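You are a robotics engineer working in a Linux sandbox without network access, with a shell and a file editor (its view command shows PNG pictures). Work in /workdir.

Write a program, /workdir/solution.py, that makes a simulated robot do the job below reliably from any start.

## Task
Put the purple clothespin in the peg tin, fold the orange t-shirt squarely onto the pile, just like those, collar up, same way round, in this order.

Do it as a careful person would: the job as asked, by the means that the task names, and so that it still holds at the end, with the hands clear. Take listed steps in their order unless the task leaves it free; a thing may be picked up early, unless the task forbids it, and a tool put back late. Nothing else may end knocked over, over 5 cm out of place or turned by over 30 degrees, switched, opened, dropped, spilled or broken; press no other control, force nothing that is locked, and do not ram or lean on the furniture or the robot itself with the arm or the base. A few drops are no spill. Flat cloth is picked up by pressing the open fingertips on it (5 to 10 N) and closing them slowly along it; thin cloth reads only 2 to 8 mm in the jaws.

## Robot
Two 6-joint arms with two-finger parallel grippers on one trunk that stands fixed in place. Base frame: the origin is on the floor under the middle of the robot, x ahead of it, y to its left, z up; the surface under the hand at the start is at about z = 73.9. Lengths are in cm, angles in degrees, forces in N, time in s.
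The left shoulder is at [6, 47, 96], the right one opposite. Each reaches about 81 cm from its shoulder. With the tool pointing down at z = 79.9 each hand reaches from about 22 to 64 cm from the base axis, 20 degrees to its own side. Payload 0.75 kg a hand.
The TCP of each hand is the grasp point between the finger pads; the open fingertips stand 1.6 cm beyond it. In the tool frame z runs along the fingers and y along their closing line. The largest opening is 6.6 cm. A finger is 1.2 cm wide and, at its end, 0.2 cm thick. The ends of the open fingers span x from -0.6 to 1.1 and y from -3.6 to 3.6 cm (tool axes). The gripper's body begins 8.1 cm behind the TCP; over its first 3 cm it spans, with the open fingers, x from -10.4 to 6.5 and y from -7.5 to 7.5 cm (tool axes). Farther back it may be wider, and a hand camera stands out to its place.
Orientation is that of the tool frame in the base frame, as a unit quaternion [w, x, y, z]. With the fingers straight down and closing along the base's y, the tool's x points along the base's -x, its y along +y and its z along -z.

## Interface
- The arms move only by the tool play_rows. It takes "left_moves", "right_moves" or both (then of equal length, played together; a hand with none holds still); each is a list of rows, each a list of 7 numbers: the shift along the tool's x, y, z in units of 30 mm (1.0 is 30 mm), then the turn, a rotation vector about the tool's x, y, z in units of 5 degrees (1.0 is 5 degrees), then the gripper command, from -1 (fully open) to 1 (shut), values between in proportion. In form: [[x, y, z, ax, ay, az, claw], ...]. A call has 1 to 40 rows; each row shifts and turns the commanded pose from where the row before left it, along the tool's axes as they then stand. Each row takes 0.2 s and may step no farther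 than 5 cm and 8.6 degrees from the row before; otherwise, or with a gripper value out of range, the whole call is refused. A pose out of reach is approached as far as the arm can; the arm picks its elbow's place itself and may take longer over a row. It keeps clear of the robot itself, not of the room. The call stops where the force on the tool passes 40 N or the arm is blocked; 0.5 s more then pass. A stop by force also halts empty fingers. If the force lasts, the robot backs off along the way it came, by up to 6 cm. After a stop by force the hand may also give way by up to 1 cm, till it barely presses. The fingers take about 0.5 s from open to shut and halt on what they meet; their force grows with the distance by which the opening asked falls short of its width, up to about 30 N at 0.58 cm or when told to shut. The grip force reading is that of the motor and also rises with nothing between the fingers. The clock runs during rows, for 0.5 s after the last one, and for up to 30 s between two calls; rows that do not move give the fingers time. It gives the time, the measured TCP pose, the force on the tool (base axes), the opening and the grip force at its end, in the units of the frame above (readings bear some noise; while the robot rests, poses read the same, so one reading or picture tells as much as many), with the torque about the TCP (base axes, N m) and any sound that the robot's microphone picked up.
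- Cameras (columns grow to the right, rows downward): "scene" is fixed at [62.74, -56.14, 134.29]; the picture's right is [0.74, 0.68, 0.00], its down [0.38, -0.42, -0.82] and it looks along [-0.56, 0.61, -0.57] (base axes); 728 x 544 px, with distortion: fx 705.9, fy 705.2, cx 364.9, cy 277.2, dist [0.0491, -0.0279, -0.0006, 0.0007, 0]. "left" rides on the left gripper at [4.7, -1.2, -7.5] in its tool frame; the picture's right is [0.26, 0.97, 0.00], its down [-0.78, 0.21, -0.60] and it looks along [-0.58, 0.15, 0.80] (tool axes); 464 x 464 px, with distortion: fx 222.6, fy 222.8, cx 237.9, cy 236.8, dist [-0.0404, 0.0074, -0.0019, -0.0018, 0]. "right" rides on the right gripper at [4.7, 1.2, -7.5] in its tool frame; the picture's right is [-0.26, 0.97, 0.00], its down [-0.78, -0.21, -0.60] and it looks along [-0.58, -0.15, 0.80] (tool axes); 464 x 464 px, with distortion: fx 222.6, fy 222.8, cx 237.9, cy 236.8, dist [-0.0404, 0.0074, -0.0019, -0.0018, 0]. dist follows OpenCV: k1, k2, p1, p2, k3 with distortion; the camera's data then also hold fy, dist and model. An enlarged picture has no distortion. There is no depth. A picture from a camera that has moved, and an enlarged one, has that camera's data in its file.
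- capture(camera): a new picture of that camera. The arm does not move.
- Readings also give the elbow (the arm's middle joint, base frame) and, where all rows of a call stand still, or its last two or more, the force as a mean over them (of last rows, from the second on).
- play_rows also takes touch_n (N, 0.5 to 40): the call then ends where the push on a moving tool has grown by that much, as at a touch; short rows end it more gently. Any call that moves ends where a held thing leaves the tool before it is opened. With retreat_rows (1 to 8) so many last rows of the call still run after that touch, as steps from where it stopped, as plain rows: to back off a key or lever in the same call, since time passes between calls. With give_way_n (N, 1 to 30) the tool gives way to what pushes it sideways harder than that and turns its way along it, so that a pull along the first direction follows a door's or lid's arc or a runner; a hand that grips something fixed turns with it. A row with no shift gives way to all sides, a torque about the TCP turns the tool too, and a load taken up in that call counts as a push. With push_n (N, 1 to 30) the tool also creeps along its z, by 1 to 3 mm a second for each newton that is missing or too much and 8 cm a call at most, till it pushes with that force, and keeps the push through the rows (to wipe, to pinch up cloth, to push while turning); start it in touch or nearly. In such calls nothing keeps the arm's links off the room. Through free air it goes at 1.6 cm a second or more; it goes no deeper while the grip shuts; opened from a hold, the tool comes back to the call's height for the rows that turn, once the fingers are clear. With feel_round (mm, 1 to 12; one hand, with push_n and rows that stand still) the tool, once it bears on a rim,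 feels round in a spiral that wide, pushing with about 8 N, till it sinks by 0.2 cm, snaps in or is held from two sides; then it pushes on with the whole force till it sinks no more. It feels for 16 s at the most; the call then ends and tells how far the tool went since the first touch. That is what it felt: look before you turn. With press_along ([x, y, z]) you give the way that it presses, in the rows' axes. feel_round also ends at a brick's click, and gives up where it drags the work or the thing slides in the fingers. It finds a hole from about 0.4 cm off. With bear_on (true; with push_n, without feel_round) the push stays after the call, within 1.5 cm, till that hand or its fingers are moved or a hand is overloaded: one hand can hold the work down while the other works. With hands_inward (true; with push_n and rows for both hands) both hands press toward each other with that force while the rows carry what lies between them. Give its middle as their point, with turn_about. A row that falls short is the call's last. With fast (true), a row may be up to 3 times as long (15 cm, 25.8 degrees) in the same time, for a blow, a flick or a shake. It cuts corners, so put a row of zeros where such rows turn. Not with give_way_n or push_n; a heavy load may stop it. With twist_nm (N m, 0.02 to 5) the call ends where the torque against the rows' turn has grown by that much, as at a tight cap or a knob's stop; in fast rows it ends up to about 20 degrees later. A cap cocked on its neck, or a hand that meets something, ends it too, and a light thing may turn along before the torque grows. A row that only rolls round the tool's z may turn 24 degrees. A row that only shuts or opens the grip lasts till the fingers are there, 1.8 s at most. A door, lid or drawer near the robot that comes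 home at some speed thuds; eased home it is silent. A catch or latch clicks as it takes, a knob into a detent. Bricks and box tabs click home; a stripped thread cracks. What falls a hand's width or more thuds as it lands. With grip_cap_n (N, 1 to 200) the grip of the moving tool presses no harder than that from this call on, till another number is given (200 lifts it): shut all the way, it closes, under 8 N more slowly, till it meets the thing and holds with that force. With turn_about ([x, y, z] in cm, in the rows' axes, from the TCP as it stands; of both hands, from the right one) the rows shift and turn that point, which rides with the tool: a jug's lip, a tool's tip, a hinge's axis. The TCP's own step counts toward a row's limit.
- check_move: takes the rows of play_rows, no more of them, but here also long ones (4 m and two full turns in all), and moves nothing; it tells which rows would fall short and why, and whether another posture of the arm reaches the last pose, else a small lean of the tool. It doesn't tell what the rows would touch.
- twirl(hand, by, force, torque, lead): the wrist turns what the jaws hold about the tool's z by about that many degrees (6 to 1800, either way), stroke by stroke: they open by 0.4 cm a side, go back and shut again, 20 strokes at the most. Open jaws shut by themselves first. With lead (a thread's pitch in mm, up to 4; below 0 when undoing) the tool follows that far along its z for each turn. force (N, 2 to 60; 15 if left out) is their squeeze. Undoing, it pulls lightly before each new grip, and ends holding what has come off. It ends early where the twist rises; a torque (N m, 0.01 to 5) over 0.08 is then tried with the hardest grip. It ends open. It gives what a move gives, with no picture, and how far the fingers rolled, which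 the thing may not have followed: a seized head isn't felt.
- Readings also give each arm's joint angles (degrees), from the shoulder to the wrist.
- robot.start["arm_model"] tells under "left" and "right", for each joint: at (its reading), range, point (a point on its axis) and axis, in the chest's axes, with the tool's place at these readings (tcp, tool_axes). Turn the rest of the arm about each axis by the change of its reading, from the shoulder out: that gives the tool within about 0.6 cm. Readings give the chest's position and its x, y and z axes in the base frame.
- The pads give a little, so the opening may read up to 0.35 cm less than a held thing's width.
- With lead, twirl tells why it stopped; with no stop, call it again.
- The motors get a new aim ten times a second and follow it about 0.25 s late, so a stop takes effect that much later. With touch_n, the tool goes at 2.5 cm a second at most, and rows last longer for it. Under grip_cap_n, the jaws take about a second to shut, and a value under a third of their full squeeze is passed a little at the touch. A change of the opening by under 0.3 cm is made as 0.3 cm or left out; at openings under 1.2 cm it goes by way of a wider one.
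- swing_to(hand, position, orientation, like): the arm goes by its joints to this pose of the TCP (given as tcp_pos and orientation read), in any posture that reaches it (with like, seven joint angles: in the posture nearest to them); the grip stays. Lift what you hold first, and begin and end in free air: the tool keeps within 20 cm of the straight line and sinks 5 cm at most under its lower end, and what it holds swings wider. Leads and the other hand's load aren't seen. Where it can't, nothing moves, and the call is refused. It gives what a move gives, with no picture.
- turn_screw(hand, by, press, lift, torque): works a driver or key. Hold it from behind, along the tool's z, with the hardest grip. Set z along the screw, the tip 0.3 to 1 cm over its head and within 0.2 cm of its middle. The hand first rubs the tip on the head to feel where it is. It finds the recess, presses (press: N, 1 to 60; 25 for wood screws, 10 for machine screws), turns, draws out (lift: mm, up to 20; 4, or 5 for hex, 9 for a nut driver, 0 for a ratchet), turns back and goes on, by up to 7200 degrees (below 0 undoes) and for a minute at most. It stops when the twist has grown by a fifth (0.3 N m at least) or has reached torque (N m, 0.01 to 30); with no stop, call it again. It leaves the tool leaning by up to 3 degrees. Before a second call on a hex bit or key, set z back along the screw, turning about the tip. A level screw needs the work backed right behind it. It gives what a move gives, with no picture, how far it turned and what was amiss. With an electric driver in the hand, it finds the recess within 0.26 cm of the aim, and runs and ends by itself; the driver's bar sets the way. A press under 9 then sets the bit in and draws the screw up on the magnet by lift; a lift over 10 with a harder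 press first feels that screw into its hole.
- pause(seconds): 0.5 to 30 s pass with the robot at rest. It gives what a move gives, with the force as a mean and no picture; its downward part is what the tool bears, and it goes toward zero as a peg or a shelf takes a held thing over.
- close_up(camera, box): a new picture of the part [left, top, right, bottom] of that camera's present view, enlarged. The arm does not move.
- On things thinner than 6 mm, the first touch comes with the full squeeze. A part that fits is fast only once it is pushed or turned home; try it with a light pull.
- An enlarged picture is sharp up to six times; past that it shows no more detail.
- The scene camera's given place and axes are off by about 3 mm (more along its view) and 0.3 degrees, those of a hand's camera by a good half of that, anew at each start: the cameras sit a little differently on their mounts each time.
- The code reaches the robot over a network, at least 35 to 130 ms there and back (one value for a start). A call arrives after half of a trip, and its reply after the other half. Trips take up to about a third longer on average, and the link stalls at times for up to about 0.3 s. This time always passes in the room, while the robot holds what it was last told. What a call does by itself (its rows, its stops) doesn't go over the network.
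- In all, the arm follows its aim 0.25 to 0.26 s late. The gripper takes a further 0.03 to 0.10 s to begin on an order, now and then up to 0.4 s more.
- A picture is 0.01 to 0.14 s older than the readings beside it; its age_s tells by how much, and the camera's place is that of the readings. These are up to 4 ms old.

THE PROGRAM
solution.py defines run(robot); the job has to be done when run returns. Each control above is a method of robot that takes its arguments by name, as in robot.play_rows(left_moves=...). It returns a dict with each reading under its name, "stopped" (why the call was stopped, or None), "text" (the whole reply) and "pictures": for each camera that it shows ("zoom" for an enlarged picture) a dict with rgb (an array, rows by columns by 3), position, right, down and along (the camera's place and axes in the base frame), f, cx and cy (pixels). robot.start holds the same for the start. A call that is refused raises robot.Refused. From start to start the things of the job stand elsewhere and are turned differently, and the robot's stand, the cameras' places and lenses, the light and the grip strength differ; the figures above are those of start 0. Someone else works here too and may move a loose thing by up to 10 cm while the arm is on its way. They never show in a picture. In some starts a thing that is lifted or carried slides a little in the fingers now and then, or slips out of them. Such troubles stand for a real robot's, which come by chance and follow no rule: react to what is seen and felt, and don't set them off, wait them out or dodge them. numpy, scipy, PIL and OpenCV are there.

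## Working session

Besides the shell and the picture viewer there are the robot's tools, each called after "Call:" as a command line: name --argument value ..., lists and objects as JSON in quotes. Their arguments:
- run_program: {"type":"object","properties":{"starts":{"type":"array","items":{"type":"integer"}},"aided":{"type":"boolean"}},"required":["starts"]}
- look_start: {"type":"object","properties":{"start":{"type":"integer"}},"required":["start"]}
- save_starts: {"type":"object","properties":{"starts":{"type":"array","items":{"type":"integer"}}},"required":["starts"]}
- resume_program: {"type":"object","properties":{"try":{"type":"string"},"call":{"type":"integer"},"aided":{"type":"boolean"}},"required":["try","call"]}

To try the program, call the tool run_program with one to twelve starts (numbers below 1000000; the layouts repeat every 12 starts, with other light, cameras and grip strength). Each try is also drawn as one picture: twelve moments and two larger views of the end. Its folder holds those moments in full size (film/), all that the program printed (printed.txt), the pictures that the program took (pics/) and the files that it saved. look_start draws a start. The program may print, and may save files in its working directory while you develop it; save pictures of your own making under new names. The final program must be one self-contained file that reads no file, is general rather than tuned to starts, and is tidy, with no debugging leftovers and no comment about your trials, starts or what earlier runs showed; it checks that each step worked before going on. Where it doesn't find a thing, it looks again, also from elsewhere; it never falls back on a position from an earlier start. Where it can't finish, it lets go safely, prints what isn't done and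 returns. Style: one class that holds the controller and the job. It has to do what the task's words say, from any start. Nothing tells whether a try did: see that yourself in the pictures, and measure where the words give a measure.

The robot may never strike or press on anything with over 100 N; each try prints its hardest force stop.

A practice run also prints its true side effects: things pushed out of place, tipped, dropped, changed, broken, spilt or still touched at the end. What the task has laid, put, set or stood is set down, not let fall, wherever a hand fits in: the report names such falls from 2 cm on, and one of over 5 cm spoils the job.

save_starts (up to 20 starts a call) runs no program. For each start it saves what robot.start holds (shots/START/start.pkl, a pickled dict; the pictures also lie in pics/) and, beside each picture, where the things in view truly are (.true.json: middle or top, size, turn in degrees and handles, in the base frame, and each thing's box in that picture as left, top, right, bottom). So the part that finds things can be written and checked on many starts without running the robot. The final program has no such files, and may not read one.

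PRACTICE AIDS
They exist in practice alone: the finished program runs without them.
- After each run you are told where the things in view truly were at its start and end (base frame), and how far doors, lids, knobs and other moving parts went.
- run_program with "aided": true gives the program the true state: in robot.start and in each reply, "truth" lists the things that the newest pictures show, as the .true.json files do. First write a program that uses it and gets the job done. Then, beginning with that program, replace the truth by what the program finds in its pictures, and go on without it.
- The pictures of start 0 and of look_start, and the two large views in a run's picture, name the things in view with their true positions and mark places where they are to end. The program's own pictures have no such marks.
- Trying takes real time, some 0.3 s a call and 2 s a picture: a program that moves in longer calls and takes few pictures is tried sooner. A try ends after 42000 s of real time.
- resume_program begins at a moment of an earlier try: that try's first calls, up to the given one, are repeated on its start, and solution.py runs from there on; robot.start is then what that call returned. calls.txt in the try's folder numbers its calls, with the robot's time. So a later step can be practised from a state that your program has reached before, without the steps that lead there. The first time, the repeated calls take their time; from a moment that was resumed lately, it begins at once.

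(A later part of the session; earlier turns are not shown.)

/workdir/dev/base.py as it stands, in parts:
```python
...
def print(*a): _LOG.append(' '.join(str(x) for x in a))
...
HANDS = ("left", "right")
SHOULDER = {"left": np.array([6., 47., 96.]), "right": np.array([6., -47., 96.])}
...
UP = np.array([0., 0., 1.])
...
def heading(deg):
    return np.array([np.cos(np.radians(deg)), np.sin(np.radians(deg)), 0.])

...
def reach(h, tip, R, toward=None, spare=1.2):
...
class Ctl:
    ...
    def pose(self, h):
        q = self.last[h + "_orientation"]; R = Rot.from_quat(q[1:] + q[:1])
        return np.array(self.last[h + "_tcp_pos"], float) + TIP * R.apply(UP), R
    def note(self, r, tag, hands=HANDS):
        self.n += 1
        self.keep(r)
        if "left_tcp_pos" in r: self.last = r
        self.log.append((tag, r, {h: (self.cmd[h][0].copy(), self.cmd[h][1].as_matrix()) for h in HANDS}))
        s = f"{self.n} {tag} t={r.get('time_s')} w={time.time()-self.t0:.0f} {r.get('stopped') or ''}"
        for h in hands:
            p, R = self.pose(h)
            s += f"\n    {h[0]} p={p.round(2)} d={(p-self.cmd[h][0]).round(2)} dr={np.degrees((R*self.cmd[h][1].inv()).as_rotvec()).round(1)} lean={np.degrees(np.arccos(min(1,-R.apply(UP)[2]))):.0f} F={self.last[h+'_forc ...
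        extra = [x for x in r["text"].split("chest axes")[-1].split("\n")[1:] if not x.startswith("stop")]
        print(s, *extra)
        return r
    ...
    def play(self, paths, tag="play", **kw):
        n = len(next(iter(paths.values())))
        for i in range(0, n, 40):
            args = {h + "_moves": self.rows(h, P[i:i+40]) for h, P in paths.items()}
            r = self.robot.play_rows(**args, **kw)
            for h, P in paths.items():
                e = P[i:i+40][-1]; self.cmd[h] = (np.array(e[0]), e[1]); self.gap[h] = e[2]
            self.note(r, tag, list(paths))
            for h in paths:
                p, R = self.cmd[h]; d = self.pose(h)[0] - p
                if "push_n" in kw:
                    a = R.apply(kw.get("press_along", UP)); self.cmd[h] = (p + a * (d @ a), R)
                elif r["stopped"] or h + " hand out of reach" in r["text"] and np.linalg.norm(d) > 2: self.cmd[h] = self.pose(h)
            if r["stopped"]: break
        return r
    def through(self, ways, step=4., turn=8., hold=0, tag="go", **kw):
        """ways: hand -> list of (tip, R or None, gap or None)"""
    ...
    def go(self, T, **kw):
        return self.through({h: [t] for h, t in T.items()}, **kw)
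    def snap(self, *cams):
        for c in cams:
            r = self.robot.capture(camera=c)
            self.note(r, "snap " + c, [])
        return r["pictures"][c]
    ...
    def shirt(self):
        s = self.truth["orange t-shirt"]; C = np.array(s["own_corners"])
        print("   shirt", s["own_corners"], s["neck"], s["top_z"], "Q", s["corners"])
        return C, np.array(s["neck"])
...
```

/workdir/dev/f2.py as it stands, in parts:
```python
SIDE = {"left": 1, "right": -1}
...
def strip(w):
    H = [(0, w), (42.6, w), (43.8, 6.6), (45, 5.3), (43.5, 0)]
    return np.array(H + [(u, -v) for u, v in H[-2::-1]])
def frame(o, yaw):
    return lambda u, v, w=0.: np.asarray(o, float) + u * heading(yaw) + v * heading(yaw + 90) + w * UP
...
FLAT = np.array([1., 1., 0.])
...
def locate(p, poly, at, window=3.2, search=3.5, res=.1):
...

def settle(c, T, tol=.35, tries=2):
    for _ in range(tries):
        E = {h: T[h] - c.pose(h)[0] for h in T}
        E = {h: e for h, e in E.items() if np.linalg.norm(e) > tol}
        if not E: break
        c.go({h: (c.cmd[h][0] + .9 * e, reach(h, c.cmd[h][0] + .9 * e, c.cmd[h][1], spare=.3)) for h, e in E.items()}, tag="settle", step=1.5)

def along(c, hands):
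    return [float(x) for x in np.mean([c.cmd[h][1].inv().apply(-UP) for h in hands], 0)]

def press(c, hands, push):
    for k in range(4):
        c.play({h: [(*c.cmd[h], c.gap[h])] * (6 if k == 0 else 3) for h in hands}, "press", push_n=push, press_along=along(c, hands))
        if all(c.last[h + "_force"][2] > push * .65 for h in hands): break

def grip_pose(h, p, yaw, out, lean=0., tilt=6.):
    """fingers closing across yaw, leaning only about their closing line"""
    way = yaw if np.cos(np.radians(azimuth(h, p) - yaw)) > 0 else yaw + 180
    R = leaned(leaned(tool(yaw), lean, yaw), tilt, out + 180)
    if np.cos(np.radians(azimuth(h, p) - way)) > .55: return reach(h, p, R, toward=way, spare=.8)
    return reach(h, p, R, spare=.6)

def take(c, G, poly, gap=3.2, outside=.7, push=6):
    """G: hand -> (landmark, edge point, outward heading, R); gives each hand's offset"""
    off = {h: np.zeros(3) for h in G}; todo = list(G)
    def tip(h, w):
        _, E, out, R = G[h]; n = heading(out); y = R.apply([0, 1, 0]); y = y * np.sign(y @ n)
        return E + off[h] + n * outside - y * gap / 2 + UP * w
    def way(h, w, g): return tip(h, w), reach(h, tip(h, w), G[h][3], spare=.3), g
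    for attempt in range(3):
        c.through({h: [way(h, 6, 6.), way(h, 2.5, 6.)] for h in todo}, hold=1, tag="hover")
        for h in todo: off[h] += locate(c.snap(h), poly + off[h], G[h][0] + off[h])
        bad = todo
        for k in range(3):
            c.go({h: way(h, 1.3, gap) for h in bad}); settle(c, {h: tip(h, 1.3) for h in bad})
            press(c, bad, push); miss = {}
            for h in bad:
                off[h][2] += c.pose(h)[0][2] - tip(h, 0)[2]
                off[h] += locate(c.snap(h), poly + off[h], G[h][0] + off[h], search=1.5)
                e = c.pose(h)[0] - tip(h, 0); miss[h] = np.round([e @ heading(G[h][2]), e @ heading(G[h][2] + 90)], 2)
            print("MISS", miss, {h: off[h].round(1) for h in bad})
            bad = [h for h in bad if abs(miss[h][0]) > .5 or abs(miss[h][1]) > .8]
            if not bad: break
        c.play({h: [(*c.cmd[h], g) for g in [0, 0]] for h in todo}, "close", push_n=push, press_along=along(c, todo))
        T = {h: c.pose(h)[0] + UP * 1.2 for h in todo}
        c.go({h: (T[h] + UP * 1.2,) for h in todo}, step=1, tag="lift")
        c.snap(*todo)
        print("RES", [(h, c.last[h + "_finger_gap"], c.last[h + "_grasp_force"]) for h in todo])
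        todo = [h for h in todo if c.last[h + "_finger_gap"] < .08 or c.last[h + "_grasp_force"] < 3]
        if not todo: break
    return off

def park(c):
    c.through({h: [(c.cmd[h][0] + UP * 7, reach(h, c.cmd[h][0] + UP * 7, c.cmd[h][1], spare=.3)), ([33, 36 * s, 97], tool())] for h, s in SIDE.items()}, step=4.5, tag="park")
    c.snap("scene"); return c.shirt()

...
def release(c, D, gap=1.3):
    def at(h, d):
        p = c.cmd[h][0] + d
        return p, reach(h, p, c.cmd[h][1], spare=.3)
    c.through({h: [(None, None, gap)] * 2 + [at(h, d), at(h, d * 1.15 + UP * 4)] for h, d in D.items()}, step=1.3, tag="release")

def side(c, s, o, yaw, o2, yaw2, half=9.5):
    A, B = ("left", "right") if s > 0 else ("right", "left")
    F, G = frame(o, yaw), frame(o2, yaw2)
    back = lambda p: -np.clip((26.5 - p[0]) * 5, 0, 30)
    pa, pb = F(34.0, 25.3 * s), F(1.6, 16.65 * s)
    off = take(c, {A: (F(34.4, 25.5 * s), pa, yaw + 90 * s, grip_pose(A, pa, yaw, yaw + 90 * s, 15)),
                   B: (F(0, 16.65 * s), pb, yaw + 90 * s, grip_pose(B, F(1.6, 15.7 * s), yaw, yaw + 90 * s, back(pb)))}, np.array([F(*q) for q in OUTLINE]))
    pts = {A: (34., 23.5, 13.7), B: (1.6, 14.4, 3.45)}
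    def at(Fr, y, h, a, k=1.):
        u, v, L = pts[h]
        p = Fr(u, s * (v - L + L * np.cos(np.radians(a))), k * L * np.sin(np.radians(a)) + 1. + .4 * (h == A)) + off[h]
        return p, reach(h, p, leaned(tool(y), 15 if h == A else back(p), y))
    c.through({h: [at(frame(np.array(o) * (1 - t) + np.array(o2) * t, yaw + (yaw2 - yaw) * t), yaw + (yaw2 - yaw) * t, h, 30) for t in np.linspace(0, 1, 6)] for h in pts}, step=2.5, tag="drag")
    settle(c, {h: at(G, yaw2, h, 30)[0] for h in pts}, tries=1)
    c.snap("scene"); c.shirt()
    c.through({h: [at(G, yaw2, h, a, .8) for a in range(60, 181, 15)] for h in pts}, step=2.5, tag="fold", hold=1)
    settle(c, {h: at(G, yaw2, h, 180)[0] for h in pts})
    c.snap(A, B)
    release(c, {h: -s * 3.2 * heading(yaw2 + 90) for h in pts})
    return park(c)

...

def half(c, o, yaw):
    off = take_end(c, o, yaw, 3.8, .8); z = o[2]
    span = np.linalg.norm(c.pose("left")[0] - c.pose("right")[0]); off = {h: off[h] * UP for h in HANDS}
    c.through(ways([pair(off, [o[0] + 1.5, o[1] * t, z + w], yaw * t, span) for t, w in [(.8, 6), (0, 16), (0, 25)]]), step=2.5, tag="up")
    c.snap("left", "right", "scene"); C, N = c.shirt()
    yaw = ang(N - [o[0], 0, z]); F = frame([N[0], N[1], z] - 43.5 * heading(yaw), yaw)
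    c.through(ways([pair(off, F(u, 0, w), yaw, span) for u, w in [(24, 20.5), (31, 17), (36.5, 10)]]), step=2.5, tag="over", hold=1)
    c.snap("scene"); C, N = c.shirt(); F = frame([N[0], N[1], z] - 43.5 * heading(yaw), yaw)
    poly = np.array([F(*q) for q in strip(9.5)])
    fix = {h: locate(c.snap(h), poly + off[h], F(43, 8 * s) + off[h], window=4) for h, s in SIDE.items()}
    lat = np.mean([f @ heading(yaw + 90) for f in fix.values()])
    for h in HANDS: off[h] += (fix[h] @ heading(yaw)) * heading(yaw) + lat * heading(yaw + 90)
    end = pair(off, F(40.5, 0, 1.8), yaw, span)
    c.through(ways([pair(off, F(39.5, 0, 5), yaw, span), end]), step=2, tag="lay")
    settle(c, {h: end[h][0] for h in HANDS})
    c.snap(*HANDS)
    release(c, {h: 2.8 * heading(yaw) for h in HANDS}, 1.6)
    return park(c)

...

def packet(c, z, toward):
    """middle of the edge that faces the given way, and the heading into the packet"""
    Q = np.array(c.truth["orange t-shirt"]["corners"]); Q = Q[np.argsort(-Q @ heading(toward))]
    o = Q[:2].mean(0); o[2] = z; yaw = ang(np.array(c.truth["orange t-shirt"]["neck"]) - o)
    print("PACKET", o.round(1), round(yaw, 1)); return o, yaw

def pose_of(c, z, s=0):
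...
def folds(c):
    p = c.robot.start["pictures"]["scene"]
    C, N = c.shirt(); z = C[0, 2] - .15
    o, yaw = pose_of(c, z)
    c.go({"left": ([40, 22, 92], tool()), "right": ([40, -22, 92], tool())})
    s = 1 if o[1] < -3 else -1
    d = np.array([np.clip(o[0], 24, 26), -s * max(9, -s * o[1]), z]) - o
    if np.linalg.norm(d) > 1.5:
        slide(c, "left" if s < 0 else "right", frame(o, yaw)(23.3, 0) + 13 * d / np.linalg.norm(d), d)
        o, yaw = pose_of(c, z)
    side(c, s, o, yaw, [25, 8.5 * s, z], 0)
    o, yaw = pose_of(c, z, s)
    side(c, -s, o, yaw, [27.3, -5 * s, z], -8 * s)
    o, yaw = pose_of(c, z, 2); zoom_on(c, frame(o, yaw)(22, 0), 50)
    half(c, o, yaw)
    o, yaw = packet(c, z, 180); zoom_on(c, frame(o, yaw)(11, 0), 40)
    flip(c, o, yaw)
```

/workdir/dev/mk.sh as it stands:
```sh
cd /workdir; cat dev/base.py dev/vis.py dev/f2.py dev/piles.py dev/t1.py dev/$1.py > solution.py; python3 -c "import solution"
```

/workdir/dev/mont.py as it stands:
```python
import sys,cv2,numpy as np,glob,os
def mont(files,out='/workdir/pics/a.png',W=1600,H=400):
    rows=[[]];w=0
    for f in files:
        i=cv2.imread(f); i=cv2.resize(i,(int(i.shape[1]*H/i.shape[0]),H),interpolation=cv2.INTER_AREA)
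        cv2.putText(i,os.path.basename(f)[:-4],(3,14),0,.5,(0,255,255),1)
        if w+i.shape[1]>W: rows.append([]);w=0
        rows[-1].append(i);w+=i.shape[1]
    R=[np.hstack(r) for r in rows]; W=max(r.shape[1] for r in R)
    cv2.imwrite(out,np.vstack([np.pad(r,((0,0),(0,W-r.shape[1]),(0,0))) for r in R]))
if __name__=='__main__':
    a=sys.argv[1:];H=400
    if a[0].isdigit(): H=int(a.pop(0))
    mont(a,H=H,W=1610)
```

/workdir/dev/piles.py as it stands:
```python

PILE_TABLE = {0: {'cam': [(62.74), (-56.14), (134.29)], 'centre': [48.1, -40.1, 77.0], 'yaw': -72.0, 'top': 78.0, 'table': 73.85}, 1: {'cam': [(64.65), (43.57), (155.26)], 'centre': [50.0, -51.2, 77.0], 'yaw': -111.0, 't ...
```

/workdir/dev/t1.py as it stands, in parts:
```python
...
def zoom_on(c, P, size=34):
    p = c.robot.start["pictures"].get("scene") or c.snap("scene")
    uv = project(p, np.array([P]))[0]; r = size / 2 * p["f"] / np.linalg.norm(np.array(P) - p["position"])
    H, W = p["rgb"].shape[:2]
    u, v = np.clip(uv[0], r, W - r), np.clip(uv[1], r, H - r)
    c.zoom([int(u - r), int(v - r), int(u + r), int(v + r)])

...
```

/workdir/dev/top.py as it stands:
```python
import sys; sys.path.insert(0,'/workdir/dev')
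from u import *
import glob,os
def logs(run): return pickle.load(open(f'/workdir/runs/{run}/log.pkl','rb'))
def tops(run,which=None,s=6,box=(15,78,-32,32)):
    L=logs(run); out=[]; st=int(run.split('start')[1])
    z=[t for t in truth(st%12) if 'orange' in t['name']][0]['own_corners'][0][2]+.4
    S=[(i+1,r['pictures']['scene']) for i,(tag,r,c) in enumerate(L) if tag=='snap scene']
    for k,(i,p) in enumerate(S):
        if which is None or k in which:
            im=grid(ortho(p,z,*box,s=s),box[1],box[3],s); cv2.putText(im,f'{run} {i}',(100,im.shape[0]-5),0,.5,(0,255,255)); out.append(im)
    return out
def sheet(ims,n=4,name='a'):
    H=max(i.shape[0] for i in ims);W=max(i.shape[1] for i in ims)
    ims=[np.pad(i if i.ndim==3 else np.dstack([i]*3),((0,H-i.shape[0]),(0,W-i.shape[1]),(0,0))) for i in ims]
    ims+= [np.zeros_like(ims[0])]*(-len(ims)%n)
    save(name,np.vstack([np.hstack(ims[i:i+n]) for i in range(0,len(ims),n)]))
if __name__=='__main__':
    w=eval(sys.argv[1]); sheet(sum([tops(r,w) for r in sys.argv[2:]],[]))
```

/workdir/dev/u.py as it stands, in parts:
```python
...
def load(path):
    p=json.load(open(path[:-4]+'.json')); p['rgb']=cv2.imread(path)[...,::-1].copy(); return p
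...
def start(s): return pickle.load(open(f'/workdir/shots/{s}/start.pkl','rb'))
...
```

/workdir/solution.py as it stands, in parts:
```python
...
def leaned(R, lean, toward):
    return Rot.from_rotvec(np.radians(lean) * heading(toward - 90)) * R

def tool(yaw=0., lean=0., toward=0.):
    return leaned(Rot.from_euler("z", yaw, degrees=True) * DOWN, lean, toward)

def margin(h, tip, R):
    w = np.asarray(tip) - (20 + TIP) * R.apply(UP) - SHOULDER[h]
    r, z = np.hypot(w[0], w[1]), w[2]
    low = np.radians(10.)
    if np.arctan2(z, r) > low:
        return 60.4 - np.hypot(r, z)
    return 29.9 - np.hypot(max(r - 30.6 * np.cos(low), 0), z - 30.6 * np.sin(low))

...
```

```bash
cd /workdir; python3 - <<'E'
import sys; sys.path.insert(0,'dev')
from top import *
D=pickle.load(open('runs/015_start10/dbg.pkl','rb'))
sheet(D[:36],12)
E
```

```text
(no output)
```

View /workdir/pics/a.png

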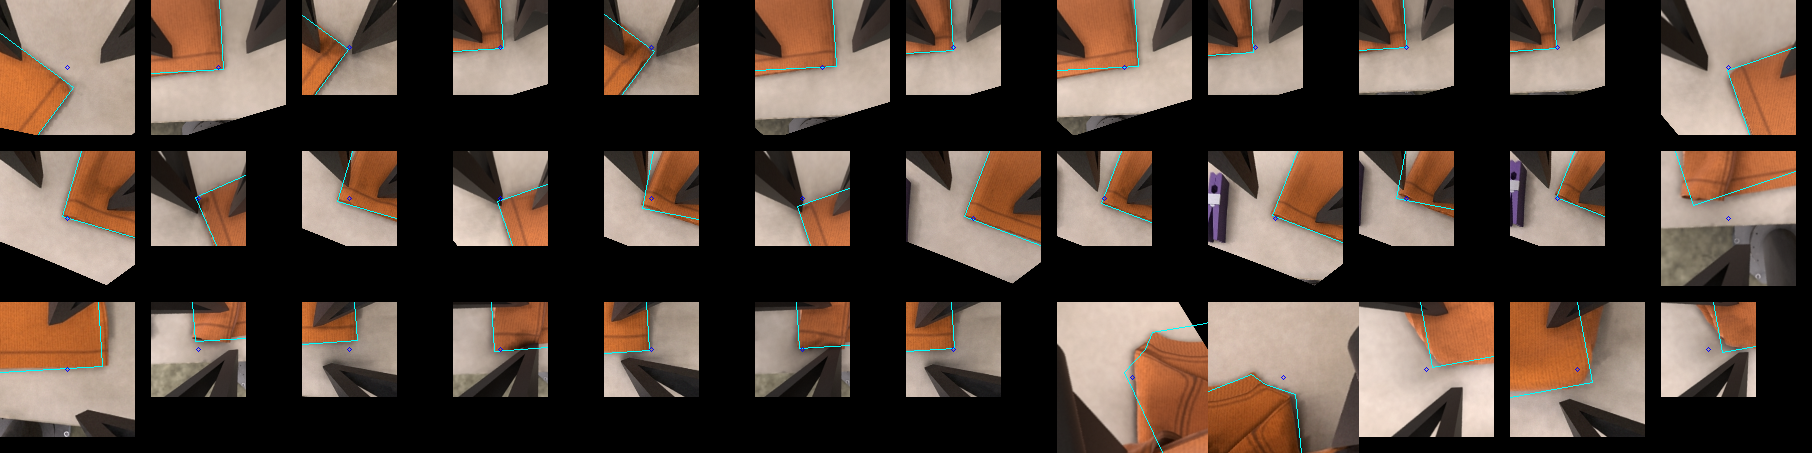

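```bash
cd /workdir; python3 - <<'E'
import sys; sys.path.insert(0,'dev')
from top import *
import re,collections
L=logs('015_start7')
for i in (113,115,117): print(i+1,L[i][1]['text'].split('time_s')[0], [k for k in L[i][1] if not k.startswith(('left_','right_'))]); 
C=collections.Counter()
for r in glob.glob('runs/01[345]*'):
    for t,x,c in logs(r[5:]):
        if 'time_s' in x: C[re.sub(r'[-\d.]+','#',x['text'].split('time_s')[0])[:330]]+=1
for k,v in C.most_common(25): print(v,repr(k))
E
```

```text
114  ['stopped', 'text', 'time_s', 'right hand out of reach, approached as far as the arm can', "left joints allow a turn about the tool's z of", "right joints allow a turn about the tool's z of", 'chest position', 'chest axes', 'truth', 'pictures']
116  ['stopped', 'text', 'time_s', 'right hand out of reach, approached as far as the arm can', "left joints allow a turn about the tool's z of", "right joints allow a turn about the tool's z of", 'chest position', 'chest axes', 'truth', 'pictures']
118  ['stopped', 'text', 'time_s', "left joints allow a turn about the tool's z of", "right joints allow a turn about the tool's z of", 'chest position', 'chest axes', 'truth', 'pictures']
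1325 ''
```

```bash
cd /workdir; python3 - <<'E'
import sys; sys.path.insert(0,'dev')
from top import *
import re,collections
L=logs('015_start7')
print(L[115][1]['text'])
C=collections.Counter(); ex={}
for r in glob.glob('runs/0*'):
    try: L=logs(r[5:])
    except: continue
    for e in L:
        x=e[1]
        for l in x['text'].split('\n'):
            if l.startswith(('left_','right_','chest','time_s')) or 'joints allow' in l: continue
            k=re.sub(r'left|right','H',re.sub(r'[-\d.]+','#',l))[:260]; C[k]+=1; ex[k]=l
for k,v in C.most_common(25): print(v,ex[k][:400])
E
```

```text
time_s: 129.1
left_tcp_pos: [31.93, 15.9, 98.27]
left_orientation: [-0.145, -0.555, 0.812, -0.106]
left_force: [0.0, -1.7, 0.1]
left_torque: [0.05, 0.04, 0.08]
left_finger_gap: 0.65
left_grasp_force: 31.3
left_joint angles: [40.8, 5.0, 0.0, 101.2, 21.0, 67.3, 102.4]
left_elbow: [12.51, 41.38, 125.39]
right_tcp_pos: [26.32, -0.05, 98.35]
right_orientation: [-0.091, 0.805, 0.57, 0.136]
right_force: [2.1, 3.9, 0.1]
right_torque: [-0.04, -0.02, 0.13]
right_finger_gap: 0.6
right_grasp_force: 30.7
right_joint angles: [66.2, 18.4, 0.0, 81.8, 1.1, 60.8, 175.2]
right_elbow: [12.11, -33.1, 122.59]
right hand out of reach, approached as far as the arm can: row 1 (row 1: joint 6 at its end (1 is at the shoulder); short by 1.0 cm and 3.0 degrees)
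left joints allow a turn about the tool's z of: [270.0, -70.0]
right joints allow a turn about the tool's z of: [0.0, -350.0]
chest position: [0.02, -0.02, 96.0]
chest axes: [[1.0, 0.0, 0.0], [0.0, 1.0, 0.0], [0.0, 0.0, 1.0]]
1239 taken
205 stops so far: 1, the hardest at 46 N
128 3.27 times; it has an f, cx and cy of its own
106 stops so far: 1
26 left hand out of reach, approached as far as the arm can: row 3 (row 3: joint 2 at its end (1 is at the shoulder); short by 0.8 cm and 0.0 degrees)
23 left hand out of reach, approached as far as the arm can: row 1 (row 1: the arm would meet the robot's body; short by 0.5 cm and 0.0 degrees)
13 stopped in row 1 (right hand): the force on the tool passed its limit at 46 N (the readings are from after the stop); the commanded pose is now the measured one
6 left hand out of reach, approached as far as the arm can: row 2 (row 2: the arm would meet the other arm; short by 0.4 cm and 0.0 degrees)
4 stopped in row 4 (right hand): the held thing left the tool; the commanded pose is now the measured one
2 stopped in row 4 (left hand): the arm was blocked (arm near the other arm); the commanded pose is now the measured one
2 right hand out of reach, approached as far as the arm can: row 8 (row 8: the arm is stretched; short by 0.7 cm and 7.0 degrees)
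1 stopped in row 7 (left hand): the force on the tool changed by as much as was asked; the commanded pose now lies on the row's line, as far along as the tool got
1 stopped in row 15 (left hand): the arm was blocked (arm near the robot's body); the commanded pose is now the measured one
```

```bash
cd /workdir; python3 - <<'E'
from solution import *
for al in (25,35,45,55):
  for lam in (30,35,42):
    out=[]
    for tilt in (4,8,12):
        R=leaned(leaned(tool(al+90),lam,al-90),tilt,al+180)
        out.append(max(x for x in np.arange(40,80,.1) if margin('left',[x,7,73.5],R)>.7).round(1))
    print(al,lam,out)
import sys; sys.path.insert(0,'dev')
from u import *
print(start(0)['arm_model']['right'])
E
python3 dev/mont.py 380 runs/015_start10/pics/{245,282}_zoom.png runs/015_start11/pics/{113,153}_zoom.png
```

```text
(no output)
```

View /workdir/pics/a.png

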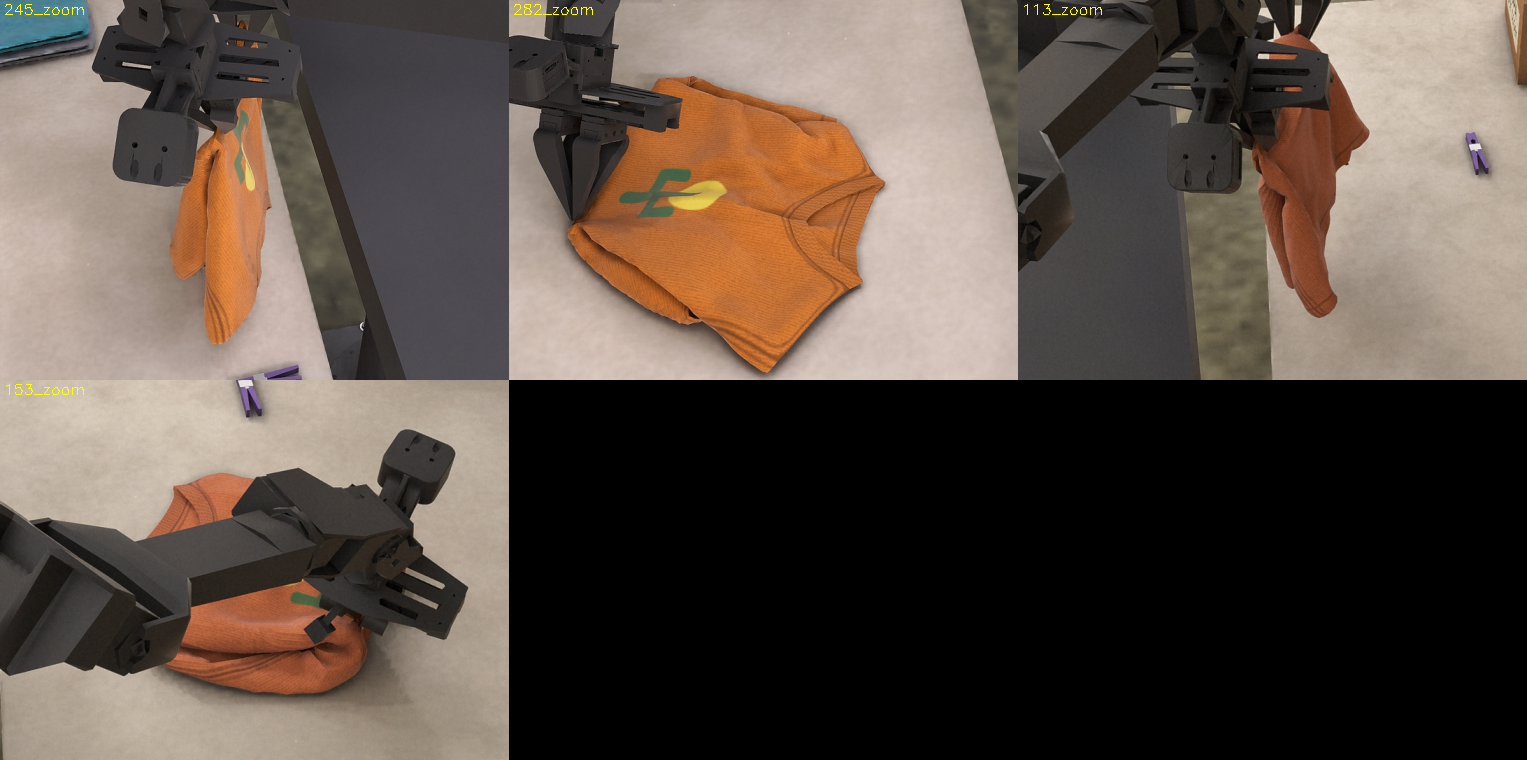

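```bash
cd /workdir; python3 - <<'E'
from solution import *
from builtins import print
for al in (25,35,45,55):
  for lam in (30,35,42):
    out=[]
    for tilt in (4,8,12):
        R=leaned(leaned(tool(al+90),lam,al-90),tilt,al+180)
        out.append(float(max(x for x in np.arange(40,80,.1) if margin('left',[x,7,73.5],R)>.7).round(1)))
    print(al,lam,out)
import sys; sys.path.insert(0,'dev')
from u import *
print(start(0)['arm_model']['right'])
E
```

```text
25 30 [59.0, 58.1, 57.2]
25 35 [60.2, 59.3, 58.4]
25 42 [61.4, 60.5, 59.7]
35 30 [60.3, 59.6, 58.9]
35 35 [61.6, 61.0, 60.3]
35 42 [63.1, 62.4, 61.8]
45 30 [61.2, 60.9, 60.4]
45 35 [62.7, 62.3, 61.8]
45 42 [64.3, 63.9, 63.4]
55 30 [61.8, 61.7, 61.5]
55 35 [63.3, 63.1, 63.0]
55 42 [64.9, 64.8, 64.6]
{'at': [54.41, 28.14, 0.0, 64.47, 0.0, 88.94, 53.97], 'range': [[-175.0, 175.0], [-104.0, 70.0], [0.0, 0.0], [2.0, 178.0], [-175.0, 175.0], [-105.0, 126.0], [-175.0, 175.0]], 'point': [[6.0, -47.0, -4.81], [6.0, -47.0, 0.0], [6.0, -47.0, 0.0], [17.29, -31.22, 23.64], [28.92, -14.98, 22.73], [34.73, -6.85, 22.28], [34.57, -7.08, 11.81]], 'axis': [[0.0, 0.0, 1.0], [-0.8132, 0.582, 0.0], [0.0, 0.0, 0.0], [-0.8132, 0.582, 0.0], [0.5814, 0.8123, -0.0455], [-0.8132, 0.582, 0.0], [-0.0158, -0.022, -0.9996]], 'slides': [False, False, False, False, False, False, False], 'tcp': [34.43, -7.29, 2.31], 'tool_axes': [[-0.9999, -0.0067, 0.0151], [-0.0071, 0.9997, -0.0219], [-0.015, -0.022, -0.9996]]}
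```

```bash
cd /workdir; python3 - <<'E'
s=open('dev/base.py').read()
s=s.replace('''                elif r["stopped"] or h + " hand out of reach" in r["text"] and np.linalg.norm(d) > 2: self.cmd[h] = self.pose(h)''','''                elif r["stopped"] or "hand out of reach" in r["text"] and np.linalg.norm(d) > 2: self.cmd[h] = self.pose(h)''')
s=s.replace('''        print(s, *extra)''','''        print(s, *extra, *["\\n  !! " + x[:5] + x[51:] for x in r["text"].split("\\n") if "out of reach" in x])''')
open('dev/base.py','w').write(s)
s=open('dev/f2.py').read()
s=s.replace("B: (1.6, 14.4, 3.45)","B: (1.6, 14.9, 4.7)")
s=s.replace("def settle(c, T, tol=.35, tries=2):","def settle(c, T, tol=.35, tries=2, axes=1):").replace("E = {h: T[h] - c.pose(h)[0] for h in T}","E = {h: (T[h] - c.pose(h)[0]) * axes for h in T}")
s=s.replace("settle(c, {h: tip(h, 1.3) for h in bad})","settle(c, {h: tip(h, 1.3) for h in bad}, axes=FLAT)")
s=s.replace("def grip_pose(h, p, yaw, out, lean=0., tilt=6.)","def grip_pose(h, p, yaw, out, lean=0., tilt=10.)")
s=s.replace('''        if not todo: break
    return off''','''        if not todo: break
        for h in todo: G[h] = (*G[h][:3], leaned(G[h][3], 5, G[h][2] + 180))
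        gap += .6
    return off''')
a=s.index("def half(c"); b=s.index("def packet")
s=s[:a]+'''def half(c, o, yaw, al=38., lean=32.):
    F = frame(o, yaw); z = o[2]
    def ori(h, y, t, tilt):
        s = SIDE[h]; a = al * (1 - 2 * t)
        return leaned(leaned(tool(y + s * (a + 90)), lean, y + s * (a - 90)), tilt, y + s * a + 180)
    off = take(c, {h: (F(43.6, 6.8 * s), F(43.4, 7.5 * s), yaw + al * s, ori(h, yaw, 0, 8)) for h, s in SIDE.items()}, np.array([F(*q) for q in strip(9.)]), gap=3.6)
    span = np.linalg.norm(c.pose("left")[0] - c.pose("right")[0]); print("SPAN", span)
    off = {h: off[h] * UP for h in HANDS}
    def at(h, u, w, t, tilt=0):
        p = F(u, SIDE[h] * span / 2, w) + off[h]
        return p, reach(h, p, ori(h, yaw, t, tilt), spare=.6)
    c.through({h: [at(h, *q) for q in [(42, 5, 0), (41.5, 12, .2), (40.5, 18, .4), (34, 19, .55), (27, 17, .7, -5), (20, 13, .85, -10), (15, 8, 1, -10)]] for h in HANDS}, step=2.5, tag="over", hold=1)
    zoom_on(c, F(20, 0, 5), 40); c.snap("scene"); C, N = c.shirt()
    u0 = (C[:2].mean(0) - o) @ heading(yaw); print("hem moved", u0)
    poly = np.array([F(u + u0, v) for u, v in strip(8.3)])
    fix = {h: locate(c.snap(h), poly + off[h], F(u0, s * 8.3) + off[h]) for h, s in SIDE.items()}
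    lat = np.mean([f @ heading(yaw + 90) for f in fix.values()])
    for h in HANDS: off[h] += (fix[h] @ heading(yaw)) * heading(yaw) + lat * heading(yaw + 90)
    c.through({h: [at(h, u0 + 3, 5, 1, -15), at(h, u0 + 1.8, 2, 1, -18)] for h in HANDS}, step=2, tag="lay")
    settle(c, {h: at(h, u0 + 1.8, 2, 1)[0] for h in HANDS})
    c.snap(*HANDS)
    release(c, {h: 2.6 * heading(yaw + (190 - al) * s) for h, s in SIDE.items()}, 1.6)
    return park(c)

'''+s[b:]
a=s.index("    side(c, -s, o, yaw, [27.3")
s=s[:a]+'''    side(c, -s, o, yaw, [24.5, -6 * s, z], 0)
    o, yaw = pose_of(c, z, 2); zoom_on(c, frame(o, yaw)(22, 0), 50)
    F, G = frame(o, yaw), frame([17.8, 0, z], 0)
    A, B = ("left", "right") if o[1] > 0 else ("right", "left")
    shift(c, {A: (F(23.5, 0), G(23.5, 0), 25), B: (F(9, 0), G(9, 0), -15)})
    o, yaw = pose_of(c, z, 2); zoom_on(c, frame(o, yaw)(22, 0), 50)
    half(c, o, yaw)
    o, yaw = packet(c, z, 0); zoom_on(c, frame(o, yaw)(11, 0), 36)
    c.go({"left": ([30, 6, 98], tool(0, 25, 180), 6.6)}, hold=2); c.snap("left")

def shift(c, M):
    R = {h: reach(h, max((p, q), key=lambda x: np.linalg.norm(x - SHOULDER[h])), tool(0, l, 0), spare=1.5) for h, (p, q, l) in M.items()}
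    c.through({h: [(p + UP * 6, R[h], 0), (p + UP * 2.5,)] for h, (p, q, l) in M.items()}, tag="hover")
    settle(c, {h: p for h, (p, q, l) in M.items()}, axes=FLAT, tries=1); press(c, list(M), 3); c.snap(*M)
    D = {h: (q - p) * (1 + .8 / np.linalg.norm(q - p)) for h, (p, q, l) in M.items()}
    c.go({h: (c.cmd[h][0] * UP + c.pose(h)[0] * FLAT + D[h],) for h in M}, step=1., tag="slide", push_n=3, press_along=along(c, list(M)))
    return park(c)
'''
s=s.replace("([33, 36 * s, 97], tool())","([33, 45 * s, 99], tool())")
open('dev/f2.py','w').write(s)
E
sh dev/mk.sh x4; python3 dev/fake.py 7; grep -c . /tmp/log.txt; grep '!!' /tmp/log.txt
```

```text
478
```

Call:
run_program --starts '[7,10,6,11,1,8]' --aided true

```text
start 7: the program ran to its end; ended at 133 s after 108 calls; force stops 0; side effects: none; picture: runs/016_start7/film.png
truly, at the start (base frame, cm): purple clothespin middle [34.4, 32.3, 73.5], turned 114.0 degrees; peg tin top [26.0, -37.4, 73.5], turned 167.0 degrees; orange t-shirt middle [43.0, 0.4, 73.3], its own corners (two of the hem, then the upper outer ends) [[19.7, -16.0, 73.2], [20.1, 17.3, 73.3], [54.8, 25.5, 73.3], [54.2, -25.0, 73.3]], the middle of its top edge [63.3, 0.2, 73.2], 100% lying open; peg tin middle [26.0, -37.4, 75.1], turned -103.0 degrees; folded child t-shirt middle [48.7, -42.5, 76.2], turned -93.0 degrees; folded child t-shirt middle [48.5, -42.4, 74.0], turned -95.0 degrees; clothespin jaw middle [35.1, 32.8, 73.5], turned to -0.0 degrees (shut 0.0, open 14.0)
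truly, at the end (base frame, cm): purple clothespin middle [34.4, 32.3, 73.5], turned 114.0 degrees; peg tin top [26.0, -37.4, 73.5], turned 167.0 degrees; orange t-shirt middle [34.5, 4.3, 74.3], its own corners (two of the hem, then the upper outer ends) [[22.9, 1.1, 74.0], [24.9, 10.4, 74.6], [34.9, 4.2, 73.5], [33.9, 8.2, 74.4]], the middle of its top edge [24.2, 5.5, 73.7], 29% lying open; peg tin middle [26.0, -37.4, 75.1], turned -103.0 degrees; folded child t-shirt middle [48.7, -42.5, 76.2], turned -93.0 degrees; folded child t-shirt middle [48.5, -42.4, 74.0], turned -95.0 degrees; clothespin jaw middle [35.1, 32.8, 73.5], turned to -0.0 degrees (shut 0.0, open 14.0)
truly, parts that move: clothespin jaw turns from 0 (shut) to 14 (open) degrees: -0 at the start, -0 to -0 on the way, -0 at the end

start 10: the program ran to its end; ended at 120 s after 106 calls; force stops 0; side effects: none; picture: runs/016_start10/film.png
truly, at the start (base frame, cm): purple clothespin middle [29.5, 20.2, 74.3], turned 17.0 degrees; peg tin top [32.9, -38.8, 74.3], turned -163.0 degrees; orange t-shirt middle [49.9, 0.9, 74.1], its own corners (two of the hem, then the upper outer ends) [[26.9, -15.9, 74.0], [26.6, 17.4, 74.1], [61.2, 26.2, 74.1], [61.6, -24.3, 74.1]], the middle of its top edge [70.2, 1.0, 74.0], 100% lying open; clothespin jaw middle [29.8, 19.5, 74.3], turned to -0.0 degrees (shut 0.0, open 14.0); peg tin middle [32.9, -38.8, 75.8], turned -73.0 degrees; folded child t-shirt middle [57.8, -42.6, 77.0], turned -80.0 degrees; folded child t-shirt middle [57.8, -41.7, 74.8], turned -83.0 degrees
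truly, at the end (base frame, cm): purple clothespin middle [29.0, 24.9, 74.3], turned 4.0 degrees; peg tin top [32.9, -38.8, 74.3], turned -163.0 degrees; orange t-shirt middle [35.4, 1.9, 75.3], its own corners (two of the hem, then the upper outer ends) [[23.2, -7.3, 75.0], [25.5, 7.5, 75.3], [40.4, 7.2, 74.3], [39.8, -3.7, 75.5]], the middle of its top edge [24.3, 1.1, 74.5], 32% lying open; peg tin middle [32.9, -38.8, 75.8], turned -73.0 degrees; clothespin jaw middle [29.1, 24.1, 74.3], turned to -0.0 degrees (shut 0.0, open 14.0); folded child t-shirt middle [57.8, -42.6, 77.0], turned -80.0 degrees; folded child t-shirt middle [57.8, -41.7, 74.8], turned -83.0 degrees
truly, parts that move: clothespin jaw turns from 0 (shut) to 14 (open) degrees: -0 at the start, -0 to -0 on the way, -0 at the end

start 6: the program ran to its end; ended at 182 s after 153 calls; force stops 1, the hardest at 40 N; side effects: none; picture: runs/016_start6/film.png
truly, at the start (base frame, cm): purple clothespin middle [44.2, 34.0, 73.8], turned -143.0 degrees; peg tin top [24.6, -33.2, 73.7], turned 168.0 degrees; orange t-shirt middle [45.9, 3.0, 73.5], its own corners (two of the hem, then the upper outer ends) [[23.6, -14.9, 73.5], [21.8, 18.4, 73.5], [56.0, 28.8, 73.6], [58.7, -21.6, 73.6]], the middle of its top edge [66.1, 4.1, 73.4], 100% lying open; clothespin jaw middle [43.6, 34.6, 73.8], turned to -0.0 degrees (shut 0.0, open 14.0); peg tin middle [24.6, -33.2, 75.3], turned -102.0 degrees; folded child t-shirt middle [53.0, -40.2, 76.4], turned -66.0 degrees; folded child t-shirt middle [52.7, -40.0, 74.3], turned -68.0 degrees
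truly, at the end (base frame, cm): purple clothespin middle [44.2, 34.0, 73.8], turned -143.0 degrees; peg tin top [24.6, -33.2, 73.7], turned 168.0 degrees; orange t-shirt middle [36.3, 9.7, 74.6], its own corners (two of the hem, then the upper outer ends) [[26.4, -2.3, 75.0], [21.6, 5.1, 74.8], [39.9, 6.8, 73.8], [36.7, 12.7, 74.3]], the middle of its top edge [31.4, 12.3, 75.6], 34% lying open; peg tin middle [24.6, -33.2, 75.3], turned -102.0 degrees; folded child t-shirt middle [53.0, -40.2, 76.4], turned -66.0 degrees; folded child t-shirt middle [52.7, -40.0, 74.3], turned -68.0 degrees; clothespin jaw middle [43.6, 34.6, 73.8], turned to -0.0 degrees (shut 0.0, open 14.0); rag carton middle [62.4, -66.3, 79.3], turned -84.0 degrees
truly, parts that move: clothespin jaw turns from 0 (shut) to 14 (open) degrees: -0 at the start, -0 to -0 on the way, -0 at the end

start 11: the program ran to its end; ended at 147 s after 136 calls; force stops 1, the hardest at 40 N; side effects: none; picture: runs/016_start11/film.png
truly, at the start (base frame, cm): purple clothespin middle [52.8, 24.0, 74.5], turned 88.0 degrees; peg tin top [33.3, -41.8, 74.4], turned 179.0 degrees; orange t-shirt middle [50.6, -12.0, 74.2], its own corners (two of the hem, then the upper outer ends) [[26.6, -27.5, 74.2], [28.3, 5.8, 74.2], [63.4, 12.6, 74.3], [60.7, -37.8, 74.3]], the middle of its top edge [70.8, -13.1, 74.2], 100% lying open; peg tin middle [33.3, -41.8, 76.0], turned -91.0 degrees; folded child t-shirt middle [54.3, -55.1, 77.1], turned -87.0 degrees; folded child t-shirt middle [54.3, -54.3, 75.0], turned -90.0 degrees; clothespin jaw middle [53.6, 24.1, 74.5], turned to -0.0 degrees (shut 0.0, open 14.0)
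truly, at the end (base frame, cm): purple clothespin middle [52.8, 24.0, 74.5], turned 88.0 degrees; peg tin top [33.3, -41.8, 74.4], turned 179.0 degrees; orange t-shirt middle [35.4, -10.7, 75.2], its own corners (two of the hem, then the upper outer ends) [[21.9, -9.2, 73.0], [27.5, 0.4, 75.8], [33.7, -14.7, 75.9], [37.9, -13.9, 74.5]], the middle of its top edge [26.3, -8.0, 74.8], 31% lying open; peg tin middle [33.3, -41.8, 76.0], turned -91.0 degrees; folded child t-shirt middle [54.3, -55.1, 77.1], turned -87.0 degrees; folded child t-shirt middle [54.3, -54.3, 75.0], turned -90.0 degrees; clothespin jaw middle [53.6, 24.1, 74.5], turned to -0.0 degrees (shut 0.0, open 14.0)
truly, parts that move: clothespin jaw turns from 0 (shut) to 14 (open) degrees: -0 at the start, -0 to -0 on the way, -0 at the end

start 1: the program ran to its end; ended at 177 s after 162 calls; force stops 0; side effects: none; picture: runs/016_start1/film.png
truly, at the start (base frame, cm): purple clothespin middle [29.1, 24.8, 74.3], turned 60.0 degrees; peg tin top [26.7, -49.7, 74.3], turned -179.0 degrees; orange t-shirt middle [46.8, -11.0, 74.1], its own corners (two of the hem, then the upper outer ends) [[22.4, -25.9, 74.0], [24.9, 7.3, 74.1], [60.1, 13.3, 74.1], [56.4, -37.1, 74.1]], the middle of its top edge [67.0, -12.5, 74.0], 100% lying open; folded child t-shirt middle [50.0, -51.2, 77.0], turned -111.0 degrees; folded child t-shirt middle [49.9, -50.8, 74.8], turned -113.0 degrees; peg tin middle [26.7, -49.7, 75.9], turned -89.0 degrees; clothespin jaw middle [29.9, 24.5, 74.3], turned to -0.0 degrees (shut 0.0, open 14.0)
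truly, at the end (base frame, cm): purple clothespin middle [29.1, 24.8, 74.3], turned 60.0 degrees; peg tin top [26.7, -49.7, 74.3], turned -179.0 degrees; orange t-shirt middle [37.2, -12.0, 75.4], its own corners (two of the hem, then the upper outer ends) [[24.6, -7.2, 75.3], [28.8, 1.6, 75.4], [35.8, -15.6, 75.5], [37.2, -14.0, 74.9]], the middle of its top edge [31.1, -16.6, 77.2], 33% lying open; peg tin middle [26.7, -49.7, 75.9], turned -89.0 degrees; folded child t-shirt middle [50.0, -51.2, 77.0], turned -111.0 degrees; clothespin jaw middle [29.9, 24.5, 74.3], turned to -0.0 degrees (shut 0.0, open 14.0); folded child t-shirt middle [49.9, -50.8, 74.8], turned -113.0 degrees
truly, parts that move: clothespin jaw turns from 0 (shut) to 14 (open) degrees: -0 at the start, -0 to -0 on the way, -0 at the end

start 8: the program ran to its end; ended at 180 s after 167 calls; force stops 1, the hardest at 40 N; side effects: none; picture: runs/016_start8/film.png
truly, at the start (base frame, cm): purple clothespin middle [28.4, 46.8, 74.1], turned -62.0 degrees; peg tin top [30.3, -25.0, 74.0], turned 168.0 degrees; orange t-shirt middle [50.4, 11.2, 73.8], its own corners (two of the hem, then the upper outer ends) [[29.0, -7.8, 73.8], [25.6, 25.4, 73.8], [59.2, 37.5, 73.9], [64.4, -12.8, 73.9]], the middle of its top edge [70.5, 13.3, 73.8], 100% lying open; peg tin middle [30.3, -25.0, 75.6], turned -102.0 degrees; clothespin jaw middle [27.7, 46.4, 74.1], turned to -0.0 degrees (shut 0.0, open 14.0); folded child t-shirt middle [55.1, -36.7, 76.7], turned -98.0 degrees; folded child t-shirt middle [54.9, -36.9, 74.6], turned -100.0 degrees
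truly, at the end (base frame, cm): purple clothespin middle [28.4, 46.8, 74.1], turned -62.0 degrees; peg tin top [30.1, -30.4, 74.0], turned -170.0 degrees; orange t-shirt middle [42.8, 12.9, 75.3], its own corners (two of the hem, then the upper outer ends) [[31.8, 10.3, 74.7], [29.3, 8.4, 75.4], [42.4, 8.5, 75.2], [39.2, 17.7, 75.1]], the middle of its top edge [39.2, 20.0, 76.3], 27% lying open; peg tin middle [30.1, -30.4, 75.6], turned -80.0 degrees; folded child t-shirt middle [55.1, -36.7, 76.7], turned -98.0 degrees; folded child t-shirt middle [54.9, -36.9, 74.6], turned -100.0 degrees; rag carton middle [66.7, -62.3, 79.6], turned -84.0 degrees; clothespin jaw middle [27.7, 46.4, 74.1], turned to -0.0 degrees (shut 0.0, open 14.0)
truly, parts that move: clothespin jaw turns from 0 (shut) to 14 (open) degrees: -0 at the start, -0 to -0 on the way, -0 at the end
```

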